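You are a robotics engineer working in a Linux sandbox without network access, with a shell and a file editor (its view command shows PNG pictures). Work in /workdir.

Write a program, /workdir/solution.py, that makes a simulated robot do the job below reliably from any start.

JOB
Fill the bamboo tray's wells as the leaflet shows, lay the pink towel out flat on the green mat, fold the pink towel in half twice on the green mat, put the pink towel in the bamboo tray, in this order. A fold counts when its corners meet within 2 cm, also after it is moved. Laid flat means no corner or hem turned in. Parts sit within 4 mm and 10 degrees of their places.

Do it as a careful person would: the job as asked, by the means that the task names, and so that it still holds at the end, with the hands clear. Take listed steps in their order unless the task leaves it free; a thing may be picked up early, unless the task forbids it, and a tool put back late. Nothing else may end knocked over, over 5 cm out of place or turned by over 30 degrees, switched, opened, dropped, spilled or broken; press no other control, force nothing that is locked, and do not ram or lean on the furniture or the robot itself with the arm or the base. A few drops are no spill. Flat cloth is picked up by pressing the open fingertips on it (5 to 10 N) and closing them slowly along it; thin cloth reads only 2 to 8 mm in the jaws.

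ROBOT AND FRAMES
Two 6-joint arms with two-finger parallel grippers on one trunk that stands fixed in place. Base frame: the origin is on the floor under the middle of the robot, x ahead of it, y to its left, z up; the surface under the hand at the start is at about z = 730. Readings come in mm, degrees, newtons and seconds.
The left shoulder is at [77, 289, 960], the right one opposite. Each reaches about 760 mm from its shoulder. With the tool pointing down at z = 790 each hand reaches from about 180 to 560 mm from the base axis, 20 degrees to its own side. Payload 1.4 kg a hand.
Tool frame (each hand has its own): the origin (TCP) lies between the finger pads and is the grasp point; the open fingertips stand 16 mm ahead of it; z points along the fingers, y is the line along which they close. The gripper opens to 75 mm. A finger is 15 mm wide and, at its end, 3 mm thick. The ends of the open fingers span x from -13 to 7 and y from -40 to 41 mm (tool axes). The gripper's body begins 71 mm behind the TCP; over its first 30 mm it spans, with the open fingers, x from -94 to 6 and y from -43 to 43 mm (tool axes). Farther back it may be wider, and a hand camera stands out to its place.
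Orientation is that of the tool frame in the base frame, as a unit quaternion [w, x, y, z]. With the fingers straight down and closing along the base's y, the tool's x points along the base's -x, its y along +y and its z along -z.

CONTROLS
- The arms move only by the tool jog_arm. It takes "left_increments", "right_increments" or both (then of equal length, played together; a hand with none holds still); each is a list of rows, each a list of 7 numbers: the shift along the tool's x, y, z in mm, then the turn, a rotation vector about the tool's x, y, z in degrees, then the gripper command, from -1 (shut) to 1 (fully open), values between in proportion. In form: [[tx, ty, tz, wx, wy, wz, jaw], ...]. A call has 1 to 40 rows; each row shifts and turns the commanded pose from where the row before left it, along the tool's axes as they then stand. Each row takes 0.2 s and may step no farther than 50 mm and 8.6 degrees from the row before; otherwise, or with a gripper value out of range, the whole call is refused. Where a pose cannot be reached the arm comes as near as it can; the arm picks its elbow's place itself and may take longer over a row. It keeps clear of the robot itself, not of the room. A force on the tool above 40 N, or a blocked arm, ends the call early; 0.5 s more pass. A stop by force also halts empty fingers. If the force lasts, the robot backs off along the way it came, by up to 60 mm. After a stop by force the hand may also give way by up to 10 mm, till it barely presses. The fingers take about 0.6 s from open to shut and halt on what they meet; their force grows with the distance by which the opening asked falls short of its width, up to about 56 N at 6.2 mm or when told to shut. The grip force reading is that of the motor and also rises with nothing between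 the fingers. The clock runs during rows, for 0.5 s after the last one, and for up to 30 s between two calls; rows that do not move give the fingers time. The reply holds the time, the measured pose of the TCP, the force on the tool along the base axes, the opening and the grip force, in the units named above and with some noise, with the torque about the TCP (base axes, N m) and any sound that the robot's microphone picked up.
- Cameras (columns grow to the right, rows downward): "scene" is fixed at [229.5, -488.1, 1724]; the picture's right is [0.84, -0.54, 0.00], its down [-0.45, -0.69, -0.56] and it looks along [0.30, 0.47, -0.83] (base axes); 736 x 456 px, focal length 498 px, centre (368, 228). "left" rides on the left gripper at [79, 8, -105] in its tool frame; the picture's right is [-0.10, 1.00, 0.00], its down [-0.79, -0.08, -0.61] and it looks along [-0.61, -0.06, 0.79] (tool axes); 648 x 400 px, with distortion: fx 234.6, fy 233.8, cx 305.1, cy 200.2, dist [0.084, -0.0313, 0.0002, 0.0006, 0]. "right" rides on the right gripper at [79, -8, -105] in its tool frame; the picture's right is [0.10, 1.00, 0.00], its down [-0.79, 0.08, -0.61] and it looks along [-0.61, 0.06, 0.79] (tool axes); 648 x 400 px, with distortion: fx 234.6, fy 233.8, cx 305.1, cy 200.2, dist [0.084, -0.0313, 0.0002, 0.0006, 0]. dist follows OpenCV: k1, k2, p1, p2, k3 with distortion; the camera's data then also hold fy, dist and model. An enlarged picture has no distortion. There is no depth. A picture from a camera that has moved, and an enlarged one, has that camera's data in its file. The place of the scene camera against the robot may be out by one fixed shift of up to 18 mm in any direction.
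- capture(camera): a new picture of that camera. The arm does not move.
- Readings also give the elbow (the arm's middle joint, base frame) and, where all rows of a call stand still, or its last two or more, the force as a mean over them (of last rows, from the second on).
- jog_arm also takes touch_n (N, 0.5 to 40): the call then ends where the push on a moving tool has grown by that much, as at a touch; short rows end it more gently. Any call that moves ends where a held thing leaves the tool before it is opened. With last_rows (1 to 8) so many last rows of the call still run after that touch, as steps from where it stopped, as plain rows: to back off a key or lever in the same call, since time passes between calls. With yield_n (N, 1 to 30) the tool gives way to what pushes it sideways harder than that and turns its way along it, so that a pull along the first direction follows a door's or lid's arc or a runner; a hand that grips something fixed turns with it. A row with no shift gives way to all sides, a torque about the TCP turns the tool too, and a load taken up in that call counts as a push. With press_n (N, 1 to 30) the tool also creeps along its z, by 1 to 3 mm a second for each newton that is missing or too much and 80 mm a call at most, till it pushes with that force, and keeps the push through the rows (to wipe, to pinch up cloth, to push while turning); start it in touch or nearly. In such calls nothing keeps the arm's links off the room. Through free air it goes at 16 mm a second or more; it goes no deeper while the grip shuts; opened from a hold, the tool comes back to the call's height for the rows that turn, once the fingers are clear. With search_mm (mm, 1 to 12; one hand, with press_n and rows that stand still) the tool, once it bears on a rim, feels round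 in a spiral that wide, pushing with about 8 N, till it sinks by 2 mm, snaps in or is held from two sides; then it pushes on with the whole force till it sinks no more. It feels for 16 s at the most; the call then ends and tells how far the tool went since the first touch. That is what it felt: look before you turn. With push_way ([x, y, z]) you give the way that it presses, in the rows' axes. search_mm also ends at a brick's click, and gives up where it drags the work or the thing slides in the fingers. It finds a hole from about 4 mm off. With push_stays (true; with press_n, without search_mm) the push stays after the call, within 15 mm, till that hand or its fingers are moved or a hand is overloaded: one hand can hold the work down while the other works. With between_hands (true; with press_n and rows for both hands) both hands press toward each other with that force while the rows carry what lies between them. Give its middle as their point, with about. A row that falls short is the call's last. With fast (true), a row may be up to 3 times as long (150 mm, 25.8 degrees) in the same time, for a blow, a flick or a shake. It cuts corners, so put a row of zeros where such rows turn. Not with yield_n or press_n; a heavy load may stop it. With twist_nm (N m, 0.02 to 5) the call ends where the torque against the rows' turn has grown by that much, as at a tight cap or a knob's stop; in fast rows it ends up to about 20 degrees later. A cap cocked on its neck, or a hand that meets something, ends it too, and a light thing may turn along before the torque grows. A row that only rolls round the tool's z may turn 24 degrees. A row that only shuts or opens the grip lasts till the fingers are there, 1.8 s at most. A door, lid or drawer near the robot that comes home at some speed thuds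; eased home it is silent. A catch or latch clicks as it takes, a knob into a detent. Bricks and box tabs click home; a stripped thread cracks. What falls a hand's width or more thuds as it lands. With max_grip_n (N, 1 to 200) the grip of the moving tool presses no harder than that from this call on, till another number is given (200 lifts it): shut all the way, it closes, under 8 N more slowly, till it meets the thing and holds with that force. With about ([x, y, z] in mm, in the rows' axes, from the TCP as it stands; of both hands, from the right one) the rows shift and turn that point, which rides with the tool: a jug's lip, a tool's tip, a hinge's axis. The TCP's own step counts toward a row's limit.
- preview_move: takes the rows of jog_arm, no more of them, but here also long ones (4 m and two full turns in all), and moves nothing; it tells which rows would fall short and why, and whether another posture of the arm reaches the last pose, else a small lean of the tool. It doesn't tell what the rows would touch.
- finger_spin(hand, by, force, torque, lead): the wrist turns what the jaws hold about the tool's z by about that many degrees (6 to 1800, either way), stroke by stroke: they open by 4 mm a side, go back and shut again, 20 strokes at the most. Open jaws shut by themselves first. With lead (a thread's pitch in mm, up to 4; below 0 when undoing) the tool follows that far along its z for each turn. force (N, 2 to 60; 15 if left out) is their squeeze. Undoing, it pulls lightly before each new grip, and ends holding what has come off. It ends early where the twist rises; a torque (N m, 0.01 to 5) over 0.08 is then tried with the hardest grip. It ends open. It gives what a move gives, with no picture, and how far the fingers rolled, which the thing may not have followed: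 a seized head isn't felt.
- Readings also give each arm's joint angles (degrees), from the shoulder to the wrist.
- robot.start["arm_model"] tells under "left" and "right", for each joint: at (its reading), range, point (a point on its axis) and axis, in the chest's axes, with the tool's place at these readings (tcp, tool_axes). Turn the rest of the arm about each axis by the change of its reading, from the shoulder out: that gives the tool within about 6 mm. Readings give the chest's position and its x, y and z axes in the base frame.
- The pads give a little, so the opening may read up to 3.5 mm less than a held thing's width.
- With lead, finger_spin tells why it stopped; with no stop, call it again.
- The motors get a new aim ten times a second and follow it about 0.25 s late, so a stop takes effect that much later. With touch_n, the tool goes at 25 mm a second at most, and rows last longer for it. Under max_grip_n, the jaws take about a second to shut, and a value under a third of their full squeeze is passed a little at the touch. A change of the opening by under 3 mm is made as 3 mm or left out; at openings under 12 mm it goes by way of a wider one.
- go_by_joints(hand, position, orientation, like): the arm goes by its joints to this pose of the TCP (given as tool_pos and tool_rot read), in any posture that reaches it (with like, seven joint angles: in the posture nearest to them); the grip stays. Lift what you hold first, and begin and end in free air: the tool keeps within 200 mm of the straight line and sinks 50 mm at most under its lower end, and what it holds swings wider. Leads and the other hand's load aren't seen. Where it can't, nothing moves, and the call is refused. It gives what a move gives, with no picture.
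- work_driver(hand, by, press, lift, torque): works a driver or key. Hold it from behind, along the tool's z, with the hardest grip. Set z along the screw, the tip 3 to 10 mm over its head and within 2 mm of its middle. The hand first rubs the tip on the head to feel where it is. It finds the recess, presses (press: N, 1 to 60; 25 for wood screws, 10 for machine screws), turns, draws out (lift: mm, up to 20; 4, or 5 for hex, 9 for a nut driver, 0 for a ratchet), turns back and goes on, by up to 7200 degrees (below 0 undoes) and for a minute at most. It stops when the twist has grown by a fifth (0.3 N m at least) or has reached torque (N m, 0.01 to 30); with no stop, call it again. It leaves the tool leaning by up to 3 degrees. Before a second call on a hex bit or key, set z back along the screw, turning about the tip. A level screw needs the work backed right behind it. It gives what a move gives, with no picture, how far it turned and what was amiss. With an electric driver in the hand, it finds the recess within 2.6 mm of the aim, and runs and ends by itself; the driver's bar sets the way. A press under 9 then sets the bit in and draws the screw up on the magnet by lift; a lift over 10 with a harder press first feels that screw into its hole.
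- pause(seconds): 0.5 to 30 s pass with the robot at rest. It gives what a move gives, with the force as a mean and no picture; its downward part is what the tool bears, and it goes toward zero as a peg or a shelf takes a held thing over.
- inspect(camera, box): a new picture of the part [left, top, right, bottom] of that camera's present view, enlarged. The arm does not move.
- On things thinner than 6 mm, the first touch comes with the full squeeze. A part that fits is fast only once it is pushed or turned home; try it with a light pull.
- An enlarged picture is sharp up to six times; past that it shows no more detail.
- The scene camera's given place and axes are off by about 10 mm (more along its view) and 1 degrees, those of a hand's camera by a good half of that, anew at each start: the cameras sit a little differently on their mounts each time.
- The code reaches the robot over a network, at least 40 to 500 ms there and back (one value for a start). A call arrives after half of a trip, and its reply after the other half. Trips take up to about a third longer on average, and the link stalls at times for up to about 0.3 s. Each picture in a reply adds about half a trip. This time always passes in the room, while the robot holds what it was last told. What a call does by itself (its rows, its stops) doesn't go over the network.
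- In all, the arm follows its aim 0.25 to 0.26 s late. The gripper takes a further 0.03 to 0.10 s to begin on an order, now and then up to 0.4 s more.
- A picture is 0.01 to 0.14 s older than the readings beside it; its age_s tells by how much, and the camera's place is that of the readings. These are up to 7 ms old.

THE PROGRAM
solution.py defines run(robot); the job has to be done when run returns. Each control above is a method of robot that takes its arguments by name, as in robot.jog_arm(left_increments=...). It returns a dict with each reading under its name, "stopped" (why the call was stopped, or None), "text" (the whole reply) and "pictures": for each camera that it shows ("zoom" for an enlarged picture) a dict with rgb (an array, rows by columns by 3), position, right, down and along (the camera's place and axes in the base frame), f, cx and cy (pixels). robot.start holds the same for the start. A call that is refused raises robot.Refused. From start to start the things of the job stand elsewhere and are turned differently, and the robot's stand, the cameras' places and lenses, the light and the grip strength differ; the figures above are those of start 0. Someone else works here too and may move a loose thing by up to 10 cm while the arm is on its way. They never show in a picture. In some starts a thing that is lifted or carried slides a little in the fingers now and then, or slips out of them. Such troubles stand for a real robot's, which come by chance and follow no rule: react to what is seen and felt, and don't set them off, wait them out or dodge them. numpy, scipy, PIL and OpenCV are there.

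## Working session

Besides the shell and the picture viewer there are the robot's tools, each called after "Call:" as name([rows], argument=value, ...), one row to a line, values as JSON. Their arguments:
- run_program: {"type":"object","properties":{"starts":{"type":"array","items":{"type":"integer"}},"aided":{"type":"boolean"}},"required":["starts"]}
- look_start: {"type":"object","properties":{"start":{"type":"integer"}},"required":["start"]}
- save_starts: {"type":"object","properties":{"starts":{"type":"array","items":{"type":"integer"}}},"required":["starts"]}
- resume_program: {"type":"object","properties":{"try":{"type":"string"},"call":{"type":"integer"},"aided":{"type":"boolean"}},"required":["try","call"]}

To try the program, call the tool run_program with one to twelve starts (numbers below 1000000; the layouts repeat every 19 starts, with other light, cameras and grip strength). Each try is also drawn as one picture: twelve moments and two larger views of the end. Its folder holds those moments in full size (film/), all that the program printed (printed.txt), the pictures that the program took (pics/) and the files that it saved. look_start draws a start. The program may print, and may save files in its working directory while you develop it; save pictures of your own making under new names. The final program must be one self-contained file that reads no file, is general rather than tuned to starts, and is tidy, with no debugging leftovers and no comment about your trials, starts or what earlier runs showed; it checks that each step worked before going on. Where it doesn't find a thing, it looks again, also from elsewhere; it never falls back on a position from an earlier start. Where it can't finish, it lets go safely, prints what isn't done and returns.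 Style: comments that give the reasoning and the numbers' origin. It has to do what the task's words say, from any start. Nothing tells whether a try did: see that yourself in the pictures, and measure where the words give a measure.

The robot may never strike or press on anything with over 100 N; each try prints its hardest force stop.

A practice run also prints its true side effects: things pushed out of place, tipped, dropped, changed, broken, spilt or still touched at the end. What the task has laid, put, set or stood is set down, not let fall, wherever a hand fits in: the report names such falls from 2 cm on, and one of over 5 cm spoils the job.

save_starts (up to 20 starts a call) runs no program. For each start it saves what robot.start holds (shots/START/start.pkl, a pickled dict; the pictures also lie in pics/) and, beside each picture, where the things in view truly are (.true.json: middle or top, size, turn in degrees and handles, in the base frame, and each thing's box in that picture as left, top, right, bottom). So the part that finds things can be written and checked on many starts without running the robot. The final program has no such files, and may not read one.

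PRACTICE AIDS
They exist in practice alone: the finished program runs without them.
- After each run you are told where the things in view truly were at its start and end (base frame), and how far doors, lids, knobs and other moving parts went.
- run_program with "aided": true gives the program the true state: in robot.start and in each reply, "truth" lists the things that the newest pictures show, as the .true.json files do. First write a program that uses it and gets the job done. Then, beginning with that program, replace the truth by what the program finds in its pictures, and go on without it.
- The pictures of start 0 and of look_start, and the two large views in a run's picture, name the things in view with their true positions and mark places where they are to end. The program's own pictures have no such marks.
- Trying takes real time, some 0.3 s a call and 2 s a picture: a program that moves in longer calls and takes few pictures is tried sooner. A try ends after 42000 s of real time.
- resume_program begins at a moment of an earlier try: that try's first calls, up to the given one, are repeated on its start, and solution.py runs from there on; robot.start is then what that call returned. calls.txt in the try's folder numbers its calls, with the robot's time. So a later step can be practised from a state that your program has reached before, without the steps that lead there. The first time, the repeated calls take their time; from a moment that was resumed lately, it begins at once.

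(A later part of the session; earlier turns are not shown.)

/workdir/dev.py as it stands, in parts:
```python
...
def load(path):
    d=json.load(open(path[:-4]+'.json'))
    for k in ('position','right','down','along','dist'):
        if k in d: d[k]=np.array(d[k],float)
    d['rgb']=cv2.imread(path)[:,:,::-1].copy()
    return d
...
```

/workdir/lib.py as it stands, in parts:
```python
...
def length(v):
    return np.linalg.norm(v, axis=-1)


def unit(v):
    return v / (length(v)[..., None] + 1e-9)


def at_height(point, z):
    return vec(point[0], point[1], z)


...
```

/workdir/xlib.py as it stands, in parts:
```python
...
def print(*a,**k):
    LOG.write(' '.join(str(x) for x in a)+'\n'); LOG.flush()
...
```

```bash
cd /workdir; cat > t82.py <<'E'
import pickle,numpy as np,itertools
from lib import *
np.set_printoptions(suppress=True,linewidth=200,precision=1)
R=pickle.load(open('flips.pkl','rb')); Q=[];F=[]
for d in R:
    B,S,E,U=(d[k][d['idx']] for k in 'BSEU'); al=unit(at_height(B[0]+B[1]-B[2]-B[3],0)); A=np.stack([al,np.cross(al,Z)]).T
    dr=((B[0]+B[1]-S[0]-S[1])/2@A); q=(U-U[0])@A
    if d['back'] or abs(q).max()>45: continue
    if d['run'][:3]=='104': q[2:]+=(3,8)
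    if d['run'][:3]=='101': continue
    F.append([*dr,*((d['t0']-B[2])@A),*((d['t0']-B[3])@A),d['w0'],d['we'],*((B[2]-B[3])@A),*((B[1]-B[0])@A),*((d['te']-(E[1]))@A)]); Q.append(q)
Q=np.array(Q);F=np.array(F); g=(F[:,0]<17.5)&(F[:,0]>8)
def mx(q): return np.max(length(q[:,:,None]-q[:,None]),(1,2))
print(len(Q),g.sum(),'mean',Q[g].mean(0).ravel(),'sd',Q[g].std(0).ravel())
for de,dd in ((0,0),(3,0),(6,0),(0,5),(6,5)):
    best=[]
    for a,b in itertools.product(range(-4,12),range(-10,4)):
        q=Q[g].copy(); q[:,2:]+=(a,b); q[:,1:3,1]+=de; q[:,2,0]-=dd; m=mx(q); best.append((np.mean(np.maximum(m,15)),a,b,(m<=17.5).mean(),(m<=20).mean()))
    print(de,dd,np.array(min(best)).round(2).tolist(),'now',[np.array(x).round(2).tolist() for x in best if x[1:3]==(0,0)])
names='drag dragx in3a in3x in4a in4x w0 we F3a F3x F2a F2x tea tex'.split()
Y={'drag':F[:,0],'d':Q[:,2,0]-Q[:,3,0],'L3a':Q[:,2,0],'L4a':Q[:,3,0],'L3x-L2x':Q[:,2,1]-Q[:,1,1],'L4x':Q[:,3,1]}
for k,y in Y.items():
    print(k,'all ',' '.join(f'{n}:{np.corrcoef(F[:,i],y)[0,1]:.2f}' for i,n in enumerate(names) if abs(np.corrcoef(F[:,i],y)[0,1])>0.3))
    print(k,'good',' '.join(f'{n}:{np.corrcoef(F[g,i],y[g])[0,1]:.2f}' for i,n in enumerate(names) if abs(np.corrcoef(F[g,i],y[g])[0,1])>0.3))
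print(F[g].mean(0),F[g].std(0),sep='\n')
E
python t82.py
```

```text
71 51 mean [  0.    0.    1.1  -8.9   0.3  -3.7 -11.4   2.6] sd [0.  0.  3.3 3.  5.6 4.5 5.7 7.1]
0 0 [17.35, 6.0, -4.0, 0.75, 0.86] now [[19.22, 0.0, 0.0, 0.49, 0.69]]
3 0 [16.89, 7.0, -5.0, 0.78, 0.96] now [[18.21, 0.0, 0.0, 0.65, 0.82]]
6 0 [16.73, 7.0, -4.0, 0.86, 0.96] now [[17.74, 0.0, 0.0, 0.69, 0.84]]
0 5 [16.63, 9.0, -4.0, 0.82, 0.94] now [[19.03, 0.0, 0.0, 0.51, 0.69]]
6 5 [15.91, 9.0, -5.0, 0.94, 0.96] now [[17.42, 0.0, 0.0, 0.73, 0.84]]
drag all  drag:1.00 dragx:0.59 in3a:-0.30 in4a:-0.43 tex:0.46
drag good drag:1.00
d all  drag:0.52 dragx:0.42 in4a:-0.54 we:0.40 F3a:-0.42 F2a:-0.46 tea:0.37
d good dragx:0.33 in4a:-0.33 we:0.41 F3a:-0.33 F2a:-0.34
L3a all  drag:0.77 dragx:0.34 in3a:-0.40 in3x:0.45 in4a:-0.50 tex:0.40
L3a good drag:0.56 F3x:-0.35
L4a all  drag:0.64 in3a:-0.38 in3x:0.48 w0:-0.36 tex:0.34
L4a good drag:0.37 in3x:0.31 w0:-0.33 F3a:0.43 F3x:-0.31 F2a:0.48
L3x-L2x all  drag:0.61 dragx:0.31 in3x:0.39 in4a:-0.44 tex:0.51
L3x-L2x good in3x:0.42 tex:0.44
L4x all  drag:0.44 in3x:0.38 in4x:-0.50 w0:-0.38 F3x:-0.65
L4x good in3x:0.48 in4x:-0.59 w0:-0.34 F3x:-0.76 F2a:0.40
[ 12.6   5.2  29.2  52.2  33.8  42.7   8.8   7.    4.6  -9.5   1.4  -9.4 -74.5  58.8]
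[ 2.   1.5  2.6  2.7  2.8  5.4  0.9  0.8  3.2  5.8  3.3  3.1 35.6  3.8]
```

```bash
cd /workdir; ls; wc -l p*.py
```

```text
build.py
cm.py
cv.py
dev.py
devhead.py
exp.py
exp_flat1.py
exp_flip.py
exp_hem.py
exp_lay.py
exp_open.py
exp_prev.py
exp_put.py
exp_put2.py
exphead.py
exphead_104.txt
fit0.py
fl.py
flips.pkl
heaps.pkl
kv.py
last
layouts.pkl
lg
lib.py
montage.py
mv.py
off.py
old_exphead.txt
old_p5.txt
p0_doc.py
p1_base.py
p2_see.py
p3_move.py
p4_104.txt
p4_parts.py
p5_104.txt
p5_towel.py
p6_094.txt
p6_095.txt
p6_101.txt
p6_102.txt
p6_103.txt
p6_104.txt
p6_105.txt
p6_cloth.py
p9_run.py
pics
poses.pkl
poses13.pkl
ps.py
qs.py
queue.txt
runs
shots
show.py
sol_082_dev.py
solution.py
start0
t1.py
t10.py
t11.py
t12.py
t13.py
t14.py
t15.py
t16.py
t17.py
t18.py
t19.py
t2.py
t20.py
t21.py
t22.py
t23.py
t24.py
t25.py
t26.py
t27.py
t28.py
t29.py
t3.py
t30.py
t31.py
t32.py
t33.py
t34.py
t35.py
t36.py
t37.py
t38.py
t39.py
t4.py
t40.py
t41.py
t42.py
t43.py
t44.py
t45.py
t46.py
t47.py
t48.py
t49.py
t5.py
t50.py
t51.py
t52.py
t53.py
t54.py
t55.py
t56.py
t57.py
t58.py
t59.py
t6.py
t60.py
t61.py
t62.py
t63.py
t64.py
t65.py
t66.py
t67.py
t68.py
t69.py
t7.py
t70.py
t71.py
t72.py
t73.py
t74.py
t75.py
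t76.py
t77.py
t78.py
t79.py
t8.py
t80.py
t81.py
t82.py
t9.py
t_stats.py
tipf.pkl
v
xlib.py
     7 p0_doc.py
   144 p1_base.py
   492 p2_see.py
   381 p3_move.py
   515 p4_parts.py
   236 p5_towel.py
   669 p6_cloth.py
    28 p9_run.py
    14 ps.py
  2486 total
```

```bash
cd /workdir; cat p6_cloth.py
```

```text
# ---------------------------------------------------------------------------------------------
# Handling cloth. Places here are those of the point between the fingertips.
# ---------------------------------------------------------------------------------------------

TIP = vec(-3, 0, TIP_AHEAD)  # the middle of the fingers' ends, in tool axes
LEANS = sorted(np.arange(-40, 76, 2.5), key=abs)
HOVER = 100.0  # over the mat, and so over the parts in their wells


def tip_pose(point, axes):
    return point - axes @ TIP, axes


def tip_of(rig, hand):
    place, axes = rig.pose(hand)
    return place + axes @ TIP


def within_reach(rig, hand, point, axes):
    """The pose with the fingertips at the point, leaned away from the shoulder or toward it, and
    if need be turned, no more than the arm needs."""
    tight = []
    for swing, angle in itertools.product((0, -15, 15, -30, 30), LEANS):
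        pose = tip_pose(point, leaning(turn(Z * swing) @ axes, point - ARM_BASE[hand], angle))
        room = rig.room(hand, *pose)
        if room > 1:
            return pose
        if room > -3:  # the joints' limits and the margins allow for that much
            tight.append((room - (abs(angle) + abs(swing)) / 25, pose))
    if not tight:
        note("unreachable", hand, point, bearing(-axes[:, 0]))  # DEV
        raise Trouble(f"the towel's way is out of the {hand} arm's reach")
    return max(tight, key=lambda option: option[0])[1]


def carry(rig, paths, speed, **options):
    """Leads fingertips through (point, axes) waypoints. Cloth does not mind how the hand leans,
    so the axes give way wherever the arm could not follow otherwise."""
    keys = {hand: [(tip_of(rig, hand), rig.pose(hand)[1]), *path] for hand, path in paths.items()}
    legs = np.max([[length(b[0] - a[0]) for a, b in zip(path, path[1:])]
                   for path in keys.values()], 0)
    poses = {hand: [within_reach(rig, hand, a + part * (b - a),
                                 a_axes @ turn(part * turn_vector(a_axes.T @ b_axes)))
                    for (a, a_axes), (b, b_axes), leg in zip(path, path[1:], legs)
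                    for part in np.linspace(0, 1, 2 + int(leg / 50))[1:]]
             for hand, path in keys.items()}
    return rig.move(poses, speed, **options)


def holds_cloth(rig, *hands):
    """Empty jaws read 0 mm; a single hem in them reads 2 mm."""
    return all(1 < rig.width[hand] < 20 for hand in hands)


def bring(rig, paths, speed, **options):
    """carry() for hands that hold the towel. True if they arrived and still hold it."""
    return carry(rig, paths, speed, **options) and holds_cloth(rig, *paths)


def raise_cloth(rig, hands, height):
    """Lifts what has just been pinched. Pressing leaves the command a degree or two off the hand,
    which would throw a long call off by a centimetre; this short one brings the two together."""
    return bring(rig, {hand: [(at_height(tip_of(rig, hand), MAT_Z + height), rig.pose(hand)[1])]
                       for hand in hands}, 70)


def let_go(rig, hands, opening=44):
    """Opens slowly and draws the fingers out along their length, so that the pinched ridge can
    unroll behind them; then rises clear."""
    rig.grip({hand: np.linspace(0, opening, 4)[1:].clip(min(rig.width[hand], opening)) for hand in hands})
    back = {hand: tip_of(rig, hand) - 45 * rig.pose(hand)[1][:, 2] + 15 * Z for hand in hands}
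    carry(rig, {hand: [(back[hand], rig.pose(hand)[1])] for hand in hands}, 60)
    carry(rig, {hand: [(back[hand] + 75 * Z, rig.pose(hand)[1])] for hand in hands}, 150)


def tray_gap(rig, points):
    """The least distance of the points from the tray, in plan."""
    return length(np.maximum(abs(from_base(rig.calibration.tray, points)[:, :2]) - TRAY_HALF, 0)).min()


def clear_of_rim(rig, point, axes, opening):
    """Whether fingers that close on the mat at this point stay 8 mm off the tray's rim and rack,
    be it outside or inside. Under the towel, the rim would be gripped along with it."""
    pose = tip_pose(at_height(point, MAT_Z + 3), axes)
    fingers = np.vstack([finger_points(pose, width) for width in (0, opening)])
    fingers = fingers[fingers[:, 2] < RACK_Z + 4]
    u, v, _ = from_base(rig.calibration.tray, fingers).T
    return tray_gap(rig, fingers) > 8 or max(abs(u).max() - TRAY_HALF[0], -v.min() - TRAY_HALF[1],
                                             v.max() - RACK_FROM_V) < -16


Pinch = collections.namedtuple("Pinch", "cost hand point axes")


def plan_pinch(rig, hand, point, heading, leeway=0, pitch=0, lean=0 * Z):
    """The tool axes nearest to this heading and pitch with which the hand can pinch at the point;
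    the cost is how many degrees off they are, and infinite if there are none. Both fingertips
    must bear, so the hand is only rolled by what `lean` (degrees along a way) asks for."""
    options = [(abs(swing) * 0.6 + abs(tilt - pitch), swing, tilt)
               for swing in range(-leeway, leeway + 1, 10) for tilt in range(-30, 41, 5)]
    for cost, swing, tilt in sorted(options):
        axes = leaning(attitude(heading + swing, tilt), lean, length(lean))
        if (all(rig.room(hand, *tip_pose(at_height(point, MAT_Z + up), axes)) > 1 for up in (3, HOVER))
                and clear_of_rim(rig, point, axes, 54)):
            return Pinch(cost, hand, at_height(point, MAT_Z), axes)
    return Pinch(math.inf, hand, point, None)


def pinch(rig, cloth, plan, opening, force, radius, aim=lambda picture, point: (point, 0)):
    """Looks from close by whether the towel still lies as it did within `radius` of the planned
    point, presses the open fingertips on it and closes them slowly along it. `aim` may take a
    better point, and a turn of the hand, from that picture. True if the jaws then hold cloth."""
    _, hand, point, axes = plan
    rig.travel({hand: tip_pose(point + HOVER * Z, axes)}, {hand: FULL_OPENING}, rest=2)
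    picture = rig.look(hand)
    shift = cloth.shift_seen(picture, point, radius)
    if shift is None:
        return False
    point, swing = aim(picture, point + shift)
    if rig.room(hand, *tip_pose(point + 5 * Z, turn(Z * swing) @ axes)) > -1:
        axes = turn(Z * swing) @ axes
    if not clear_of_rim(rig, point, axes, opening):
        note("RIM")  # DEV
        return False
    # A finger's end reaches 10 mm to either side of its middle, so pitch makes one edge lower.
    above = tip_pose(point + (18 + 10 * abs(axes[2, 0]) + opening / 2 * abs(axes[2, 1])) * Z, axes)
    rig.move({hand: [above]}, 120, {hand: opening})
    rig.settle({hand: above}, within=1.5, tries=2)
    dev_pinch(rig, hand, "above", point)  # DEV
    for _ in range(4):  # friction can slow the creep, so it goes on till the hand sinks no more
        before = tip_of(rig, hand)[2]
        press_down(rig, hand, force, [opening] * 8)
        if tip_of(rig, hand)[2] > before - 1.5 or tip_of(rig, hand)[2] < MAT_Z + 2:
            break
    dev_pinch(rig, hand, "pressed", point)  # DEV
    # The ridge collapsing between the fingers can pass for a thing lost, which ends the call.
    openings = np.linspace(opening, 0, 9)[1:]
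    while len(openings) and not press_down(rig, hand, force, openings):
        openings = openings[1:][openings[1:] < rig.width[hand] - 2]
    dev_pinch(rig, hand, "shut", point)  # DEV
    return holds_cloth(rig, hand)


def release(rig):
    """Ends a move that has not gone as planned: whatever is still held is lowered to the mat, well
    within reach and clear of the tray, and the hands let go and rise clear."""
    def way_down(hand):
        here = tip_of(rig, hand)
        spots = [at_height(here + vec(x, y, 0), MAT_Z + 40) for x in range(0, -250, -25) for y in range(0, 400, 25)]
        spot = min(spots, key=lambda spot: length(spot - here) + 10 * (
            max(0, 70 - tray_gap(rig, [spot])) + max(0, length((spot - ARM_BASE[hand])[:2]) - 540) + max(0, 270 - spot[0])))
        return [(point, attitude(bearing(-rig.pose(hand)[1][:, 0]))) for point in (at_height(spot, here[2]), spot)]

    holding = [hand for hand in HANDS if holds_cloth(rig, hand)]
    if any(tip_of(rig, hand)[2] > MAT_Z + 45 for hand in holding):
        carry(rig, {hand: way_down(hand) for hand in holding}, 100)
    low = [hand for hand in HANDS if rig.width[hand] < 20 or tip_of(rig, hand)[2] < MAT_Z + 80]
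    if low:
        let_go(rig, low)


# ---------------------------------------------------------------------------------------------
# Laying the towel out. The work frame has its origin under the middle of the flat towel's near
# hem, and the mat's axes.
# ---------------------------------------------------------------------------------------------

def footprint(work):
    return to_base(work, [(u, v, MAT_Z) for u in np.linspace(0, TOWEL_SHORT, 7)
                          for v in np.linspace(-TOWEL_LONG / 2, TOWEL_LONG / 2, 7)])


def work_frame(rig):
    """The near hem lies 25 mm inside the mat, and no nearer than x = 258, where a hand's camera
    would meet the robot's beam. With the middle at y = 145 the left hand reaches the towel's right
    end to fold it and the right hand its middle to take it away; the tray may force it leftward."""
    mat = rig.calibration.mat
    u, v, _ = from_base(mat, (258, 145, 0))
    for v in np.arange(min(v, MAT_HALF[1] - 235), MAT_HALF[1] - 225, 5):
        work = to_base(mat, (max(u, 25 - MAT_HALF[0]), v, 0)) + mat[2] * Z
        if tray_gap(rig, footprint(work)) > 45:
            break
    return work


def plan_tip(rig, hand, tip, outward):
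    """A heap's tip is pinched across its bisector, with the hand facing `outward` or the heap; in
    the latter case it is pitched forward, to keep the fingers' sloping backs off the heap."""
    return plan_pinch(rig, hand, tip.point + 22 * tip.inward,
                      bearing(tip.inward) + 180 * outward, 80, 0 if outward else 20)


def pinch_tip(rig, cloth, tip, plan, openings):
    """A tip that slips from between the fingers is tried again with a wider bite, farther in."""
    return any(pinch(rig, cloth, plan._replace(point=plan.point + max(0, opening / 2 - 20) * tip.inward),
                     opening, 8, 60) for opening in openings)


def plan_hem_end(rig, hand, cloth, tip, way, outward, insets):
    """The end of a hem that runs that way from the tip is pinched with the jaws closing along the
    hem; squeezed on the bias, the weave would shear instead of rising. Gives the pinch and which of
    the `insets` from the corner it has: the first, unless the tray or the leaflet is in the way."""
    way = max([unit(way), *tip.sides], key=lambda side: side @ unit(way) + 0.06 * (side @ unit(way) < 0.9999))
    inside, options = np.cross(way, Z) * SIDE[hand] * (1 if outward else -1), []
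    for inset in insets:
        near = cloth.outline[length(cloth.outline - tip.point) < inset + 43] - tip.point
        a = (near @ way).min() + inset
        b = min((near @ inside)[abs(near @ way - a) < 15], default=0)
        # Pitched forward, a fingertip bears on its rear edge, 10 mm behind its middle.
        plan = plan_pinch(rig, hand, tip.point + a * way + (b + (8 if outward else 18)) * inside,
                          bearing(inside) + 180 * outward, 30, 15)
        options.append((plan._replace(cost=plan.cost + inset - insets[0]), inset))
    return min(options, key=lambda option: option[0].cost)


def tow_goal(rig, hand, start, work, side, inset=40):
    """Where a corner is towed to: along the near hem's place to the left (side 1) or the right,
    by 340 mm if the mat, the tray and the arm's reach allow."""
    goals = to_base(work, [(max(inset, 293 - work[0]), side * v, MAT_Z) for v in range(100, 340, 10)])
    for goal, farther in zip(goals, goals[1:]):
        if (length(goal - start) > 340 or tray_gap(rig, [farther]) < 70
                or abs(from_base(rig.calibration.mat, farther)[1]) > MAT_HALF[1] - 30
                or length((farther - ARM_BASE[hand])[:2]) > 500):
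            break
    return goal


def tow(rig, hand, goal, work):
    """Draws a held corner low over the mat and leaves it at the goal. That pulls the heap out and
    straightens the hem from this corner to the next."""
    start, side = tip_of(rig, hand), np.sign(from_base(work, goal)[1])
    axes = attitude(work[2] - side * (90 if side == SIDE[hand] else 35), 15)
    # Bowing toward the robot, the way draws the heap's far end into reach.
    bend = vec(goal[0], (start[1] + goal[1]) / 2, MAT_Z + 70)
    if bring(rig, {hand: [(bend, axes), (goal + 45 * Z - 25 * side * Y, axes), (goal + 12 * Z, axes)]},
             130, rest=1):
        let_go(rig, [hand], 36)


def hang_and_lay(rig, hand, over, drop, tail, goal, heading):
    """Lifts the towel by way of the point `over` till it hangs free, `drop` mm long, above `tail`,
    and lays it down from there to the goal. Its end grazes the mat at first, and so trails instead
    of curling under."""
    def way(*stages):
        return [(tail + part * (goal - tail) + z * Z, attitude(heading)) for part, z in stages]

    halfway = over, attitude((bearing(-rig.pose(hand)[1][:, 0]) + heading) / 2)
    if (raise_cloth(rig, [hand], 60)
            and bring(rig, {hand: [halfway, *way((0, drop + 40))]}, 150, rest=4)
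            and dev_span(rig, "hung")  # DEV
            and bring(rig, {hand: way((0, drop + 5), (0.27, 0.85 * drop), (0.66, 0.41 * drop), (0.9, 50), (1, 16))},
                      130, rest=1)):
        let_go(rig, [hand], 40)


def spread(rig, work, outward, insets):
    """Lifts the towel by the held ends of a long hem and lays it down with the same face up,
    dragging it a little so that it comes to lie smooth. The hem that is held ends as the far one
    if the hands face `outward`."""
    def way(*stages):
        # The hem is taut at this span: besides the inset, each pair of jaws takes up 8 mm of it.
        return {hand: [(to_base(work, (min(TOWEL_SHORT + 25, limit) - u if outward else u,
                                       SIDE[hand] * (TOWEL_LONG / 2 - 8 - inset), MAT_Z + z)),
                        attitude(work[2], 15, SIDE[hand] * roll)) for u, z, roll in stages]
                for hand, inset in zip(HANDS, insets)}

    # The hanging hem is to touch down 50 mm beyond its place, but 20 mm short of the leaflet.
    limit = TOWEL_SHORT + 50
    if rig.leaflet is not None:
        foot = from_base(work, to_base(rig.leaflet, [(0, v, 0) for v in np.linspace(-1, 1, 29) * LEAFLET_HALF]))
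        limit = min([limit] + [u - 20 for u, v, _ in foot if abs(v) < TOWEL_LONG / 2 + 10])
    far = TOWEL_SHORT + 50 if outward else max(TOWEL_SHORT, limit)
    note("SPREAD", outward, limit, insets)  # DEV
    if (raise_cloth(rig, HANDS, 50)
            and bring(rig, way((170, TOWEL_SHORT + 35, 0), (far, TOWEL_SHORT + 20, 0)), 130, rest=2)
            and dev_span(rig, "hang")  # DEV
            and bring(rig, way((far - 5, 262, 0), (far - 70, 232, 0), (105, 115, 0), (45, 42, 12), (15, 16, 18)),
                      130, rest=1)):
< truncated lines 280-409 >
...s for end in ends])  # DEV
        whole = all(ends) and abs(length(ends[0][0] - ends[1][0]) - TOWEL_SHORT) < 16
        return (ends[0][0] + ends[1][0]) / 2 if whole else point, 0

    plans = [plan_pinch(rig, hand, end - 14 * SIDE[hand] * sheet.along, bearing(-SIDE[hand] * sheet.along))
             for hand, end in zip(HANDS, sheet.corners.mean(1)[::-1])]
    if max(plan.cost for plan in plans) == math.inf:
        return False
    rig.travel({"right": rest_pose("right")})
    if all(pinch(rig, cloth, plan, 50, 8, 260, middle) for plan in plans):
        span = length((tip_of(rig, "left") - tip_of(rig, "right"))[:2])

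        def way(*stages):
            return {hand: [(to_base(work, (u, SIDE[hand] * span / 2, MAT_Z + z)),
                            leaning(attitude(work[2] - 90 * SIDE[hand]), -toward(work[2]), lean))
                           for u, z, lean in stages] for hand in HANDS}

        # The hems graze the mat at first, so that they trail instead of curling under. The top
        # layer is on the inside of the bend at the jaws and gains 9 mm there; leaning lessens that.
        if (raise_cloth(rig, HANDS, 40) and raise_cloth(rig, HANDS, 160)
                and bring(rig, way((-30, 155, 0)), 110, rest=3)
                and dev_hang(rig)  # DEV
                and bring(rig, way((-15, 136, 0), (60, 105, 5), (105, 62, 18), (132, 37, 28), (150, 17, 32)), 110, rest=1)):
            dev_f1(rig, "down")  # DEV
            let_go(rig, HANDS, 40)
    return True


# The pinch for the second fold: its distance from the strip's end and from its open side, and the
# opening. The outer fingertip just bears on the hems. Ten millimetres farther in, the flap beyond
# the jaws would be too heavy to unroll when it is let go.
FLAP_INSET, FLAP_SIDE, FLAP_OPENING = 30, 60, 54


def fold_across(rig, cloth, strip):
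    """The second fold. The left hand pinches a ridge across both layers at the strip's right end
    and turns that end over onto the left one. False if it cannot reach."""
    def inside(corner, hem, inset):
        return corner + FLAP_SIDE * hem + inset * np.cross(Z, hem)

    def aim(picture, point):
        corner, hem = corner_seen(picture, mat, strip.corners[0, 0] + point - plan.point, -strip.along, hems[0])
        note("AIM", (inside(corner, hem, FLAP_INSET) - point) @ np.stack([strip.along, strip.across]).T, wrap(bearing(hem) - bearing(hems[0])))  # DEV
        return inside(corner, hem, FLAP_INSET), wrap(bearing(hem) - bearing(hems[0]))

    # The strip is a little bowed, so each end is reckoned from its own hem.
    mat, hems = rig.calibration.mat, unit(strip.corners[:, 1] - strip.corners[:, 0])
    plan = plan_pinch(rig, "left", inside(strip.corners[0, 0], hems[0], FLAP_INSET), bearing(hems[0]))
    if plan.cost == math.inf:
        return False
    rig.travel({"right": rest_pose("right")})
    if not pinch(rig, cloth, plan, FLAP_OPENING, 10, 200, aim):
        return True
    start, axes = at_height(tip_of(rig, "left"), MAT_Z), rig.pose("left")[1]

    def way(corner, hem, *stages):
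        """Let go, the ridge and the flap beyond it unroll by their length less what has slipped
        under the fingertips. The farther the hand leans over, the less the two layers part in doing
        so; 55 degrees is all that the gripper's body allows at the table."""
        goal = inside(corner, hem, 11.5 - FLAP_INSET - FLAP_OPENING / 2)
        return [(start + part * (goal - start) + z * Z, leaning(attitude(bearing(heading)), np.cross(heading, Z), lean))
                for part, z, lean in stages for heading in [(1 - part) * -axes[:, 0] + part * hem]]

    # Two layers read 6 mm or more in the jaws, and one 4 mm; then the end is put back.
    if not (bring(rig, {"left": [(start + 12 * strip.along + 35 * Z, axes)]}, 70) and rig.width["left"] > 5):
        note("BACK", rig.width["left"])  # DEV
        carry(rig, {"left": [(start - 5 * strip.along + 15 * Z, axes)]}, 90)
        return True
    # The pinch drags the strip by about 15 mm, so its left end is measured when the hand is nearly there.
    corner = strip.corners[1, 0] + start - plan.point - 15 * strip.along
    if bring(rig, {"left": way(corner, hems[1], (0.2, 88, 16), (0.45, 110, 38), (0.75, 82, 55),
                               (0.9, 52, 55), (0.99, 36, 55))}, 100, rest=2):
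        guess = corner  # DEV
        corner, hem = corner_seen(rig.look("left"), mat, corner, strip.along, hems[1])
        dev_end(rig, strip, guess, corner, wrap(bearing(hem) - bearing(hems[1])))  # DEV
        down, = way(corner, hem, (1, 23, 55))
        if bring(rig, {"left": [down]}, 40, rest=1):
            rig.settle({"left": within_reach(rig, "left", *down)}, 2, 2)
            note("W", rig.width["left"], tip_of(rig, "left") - down[0])  # DEV
            let_go(rig, ["left"])
            dev_look(rig, "unrolled", strip.along)  # DEV
    return True


def unfold(rig, cloth, packet, work):
    """Undoes both folds as far as one hand can, be the packet on the mat or in the tray. It takes
    the top layer alone by its hem, lifts it till the towel hangs, and lays it down leftward. That
    leaves a long hem on top. False if neither hand can."""
    # Both fingertips bear on the top layer even if it is 2 cm short.
    point = packet.corners[1, 0] + 70 * packet.across - 40 * packet.along
    plan = min((plan_pinch(rig, hand, point, bearing(packet.across) + half, 20)
                for hand in HANDS for half in (0, 180) if not near_other(hand, point)),
               key=lambda plan: plan.cost + 25 * (plan.hand == "right") + 25 * (
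                   plan.cost < math.inf and plan.axes[:, 0] @ packet.across > 0))
    if plan.cost == math.inf:
        return False
    hand = plan.hand
    rig.travel({other(hand): rest_pose(other(hand))})
    for opening in (30, 35, 28, 42):
        if pinch(rig, cloth, plan._replace(point=at_height(point, cloth.z)), opening, 7, 200) and rig.width[hand] < 5.5:
            break
        release(rig)
    else:
        return False
    # The towel hangs 365 mm from the jaws; from the tray it is first lifted clear of the parts.
    # The right hand reaches to y = 270.
    note("UNDO w", rig.width[hand], hand)  # DEV
    over = packet.corners[0].mean(0) + (200 if tray_gap(rig, [point]) else 450) * Z
    tail, goal = to_base(work, [(90, -190, MAT_Z), (90, 175, MAT_Z)] if hand == "left"
                         else [(240, -185, MAT_Z), (50, min(125, 270 - work[1]), MAT_Z)])
    hang_and_lay(rig, hand, over, 365, tail, goal, bearing(goal - tail) - 90)
    return True


# The packet is pinched this far off its middle, toward the side with the four corners; any farther
# from the jaws, the lowest of them would droop and be turned under when it is laid down.
OFF_MIDDLE = 13


def plan_packet(rig, hems, along):
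    """The packet is taken by its four hems, which keeps its corners together; by its crease it
    would fan open. One fingertip bears on top of it and the other, by a lean of 12 degrees, on the
    mat 5 mm before the hems. Gives the pinch, and the headings of the packet, hems first, as it
    lies and as it is to lie in the tray; they count on from each other the way the wrist can turn."""
    point, tray, options = hems - 32 * along + OFF_MIDDLE * np.cross(Z, along), rig.calibration.tray, []
    for side, end in itertools.product((90, -90), (90, -90)):
        plans, headings = [], []
        for at, angle in ((point, bearing(along)), (to_base(tray, (0, -26, 0)), tray[2] + end)):
            plans.append(plan_pinch(rig, "right", at, angle + side, lean=-12 * toward(angle)))
            radial = bearing(at - ARM_BASE["right"])
            headings.append(radial + wrap(angle + side - radial) - side)
        # The crease, which is let down first, had better hang at the end away from the parts.
        options.append((plans[0].cost + min(plans[1].cost, 60) / 2 + 20 * (end < 0), plans[0], side, *headings))
    return min(options, key=lambda option: option[0])[1:]


def slide_packet(rig, packet, work):
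    """The left hand presses its open fingertips on the packet and slides it within the right hand's
    reach, turning it till its hems face that arm. Cloth clings to cloth more than to the mat, so the
    layers move as one, except that the top one gives way toward the crease. So the packet never
    goes crease first: it goes sideways from the table's edge, turns, and only then goes right."""
    turned = wrap(-135 - bearing(packet.along))
    for y in range(130, 300, 15):
        way = vec(work[0] + 150, y, MAT_Z) - packet.middle
        stages = [(packet.middle + way * (ramp(part, 0, 0.4), ramp(part, 0.4, 1), 0), part * turned)
                  for part in np.linspace(0, 1, 6)]
        if tray_gap(rig, np.vstack([circle(place, 130, 16)[:, 0] for place, _ in stages])) > 5:
            break

    def poses(heading, z):
        return [tip_pose(place + z * Z, attitude(heading + angle)) for place, angle in stages]

    heading = max(range(-180, 180, 15), key=lambda h: min(rig.room("left", *pose) for pose in poses(h, 15)))
    rig.travel({"left": poses(heading, HOVER)[0], "right": rest_pose("right")}, {"left": FULL_OPENING})
    rig.move({"left": poses(heading, 4 * LAYER + 10)[:1]}, 120)
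    press_down(rig, "left", 3, [FULL_OPENING] * 8)
    note("SLIDE", stages[-1], heading, tip_of(rig, "left"))  # DEV
    rig.move({"left": poses(heading, tip_of(rig, "left")[2] - MAT_Z)[1:]}, 130, press_n=3)
    note("SLID", tip_of(rig, "left"), rig.reply["left_ft_force"])  # DEV
    rig.shift({"left": 90 * Z}, 120)
    return stages[-1][0], turn(Z * turned) @ packet.along


def carry_packet(rig, cloth, packet, plan, side, first, last):
    """Lifts the packet till it hangs clear of the parts, and lays it into the tray crease first."""
    def stage(crease, heading, ahead, z):
        """Hanging, the packet swings its crease under the jaws and a little beyond."""
        aside = OFF_MIDDLE * (1.3 * ahead / 155 - 0.3)
        return (at_height(crease + ahead * toward(heading) + aside * toward(heading + 90), MAT_Z + z),
                leaning(attitude(heading + side), -toward(heading), 12))

    # Four layers in a ridge read 11 to 13 mm; with less, the lowest has been left behind.
    rig.travel({"left": rest_pose("left")})
    dev_quad("before", packet.along)  # DEV
    if not (pinch(rig, cloth, plan, 74, 8, 200) and rig.width["right"] > 9 and raise_cloth(rig, ["right"], 35)):
        return packet.middle, packet.along
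    # The middle of the tray's floor is at v = -26. The fingertips end 155 mm from the crease.
    goal = to_base(rig.calibration.tray, (0, -26, MAT_Z))
    start, end = packet.corners[0].mean(0), goal - 106 * toward(last)
    way = [stage(start, first, 140, 90), stage(start, first, 90, 155), stage(start, first, 50, 215)]
    way += [stage(start + part * (end - start), first + part * (last - first), 50 * (1 - part), 240)
            for part in (0.2, 0.4, 0.6, 0.8, 1)]
    if (bring(rig, {"right": way}, 130, rest=3)
            and bring(rig, {"right": [stage(end, last, ahead, z) for ahead, z in
                                      ((10, 175), (40, 140), (85, 105), (133, 60), (155, 27))]}, 100, rest=1)):
        note("W", rig.width["right"])  # DEV
        let_go(rig, ["right"], 54)
        dev_look(rig, "free", toward(last), "right")  # DEV
    return goal, toward(last)


def in_tray(rig, cloth):
    u, v, _ = from_base(rig.calibration.tray, cloth.outline).T
    note("INTRAY", u.min(), u.max(), v.min(), v.max())  # DEV
    return max(abs(u).max() - TRAY_HALF[0], -v.min() - TRAY_HALF[1], v.max() - RACK_FROM_V - 10) < 20


def put_away(rig, cloth, packet, work):
    """Takes the packet into the tray, or else within reach of the hand that can. Gives where its
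    middle is then, and the way from its crease to its hems."""
    plan, *headings = plan_packet(rig, packet.corners[1].mean(0), packet.along)
    note("PUT", plan.cost, *headings)  # DEV
    if plan.cost > 20:
        return slide_packet(rig, packet, work)
    return carry_packet(rig, cloth, packet, plan, *headings)


MOST_MOVES = 60
MOST_MOVES = 24  # DEV


def fold_towel(rig, expected):
    """Lays the towel out, folds it twice and puts it in the tray; gives how far apart its corners
    are there. It is looked at after every move, and its outline tells whether to go on, to try that
    move again, or to undo the folds and begin anew."""
    # Bounds of the long and the short sides and of a corner's gap after each step. A fold that is
    # 2 cm off makes the outline 1 cm larger. The loose ones tell a poor fold from a heap.
    shapes = (((390, 430), (258, 290), 13), ((385, 430), (122, 158), 18), ((185, 240), (122, 175), 30))
    loose_packet = (160, 270), (100, 200), 50
    done, folds, way = 0, 0, Y  # steps that have worked; folds made, well or poorly
    spreader = Spreader(rig)
    for hand in HANDS:  # told only to shut, the jaws often halt on the ridge with a fifth of that
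        rig.grip({hand: FULL_OPENING}, max_grip_n=50)
    for moves_left in range(MOST_MOVES, 0, -1):
        cloth = see_towel(rig, expected, 2**folds)
        sheet, work = Sheet(cloth, way), work_frame(rig)
        dev_sheet(rig, done, cloth, sheet)  # DEV
        hurry = moves_left < 10  # starting anew takes up to ten moves
        if done == 3:
            view_tray(rig)
        if done == 3 and tray_gap(rig, [sheet.middle]) == 0:
            apart = dev_apart(rig, sheet, TRAY_FLOOR_Z, moves_left)
            if in_tray(rig, cloth) and (apart < 20 or hurry):
                return apart
            done = 0
        # Moving it may part the corners by a little more.
        elif (done < 3 and sheet.measures(*shapes[done])
              and (done < 2 or dev_apart(rig, sheet, MAT_Z, moves_left) < 17.5 or hurry)):
            if done == 0: note("FLAT")  # DEV
            done, spreader = done + 1, Spreader(rig)
        elif done and not sheet.measures(*shapes[done - 1]):
            done = 0
        expected, way = footprint(work), Y
        try:
            if done == 3:
                middle, way = put_away(rig, cloth, sheet, work)
                expected = circle(middle, 130, 12)[:, 0]
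            elif done == 2 and fold_across(rig, cloth, sheet):
                folds, expected = 2, circle(sheet.middle + 100 * sheet.along, 130, 12)[:, 0]
            elif done == 1 and fold_along(rig, cloth, sheet, work):
                folds, expected = 1, expected[:28] + 25 * toward(work[2])
            elif folds and sheet.measures(*loose_packet) and unfold(rig, cloth, sheet, work):
                done, folds, expected = 0, 1, expected[:28]
            else:
                spreader.move(cloth, work, folds == 1)
                done = folds = 0
        except Trouble as trouble:
            print(f"A move was broken off ({trouble}); the next look shows what has come of it.")
            note("TROUBLE", trouble)  # DEV
        release(rig)
    raise Trouble("the towel does not come to lie as it should")
```

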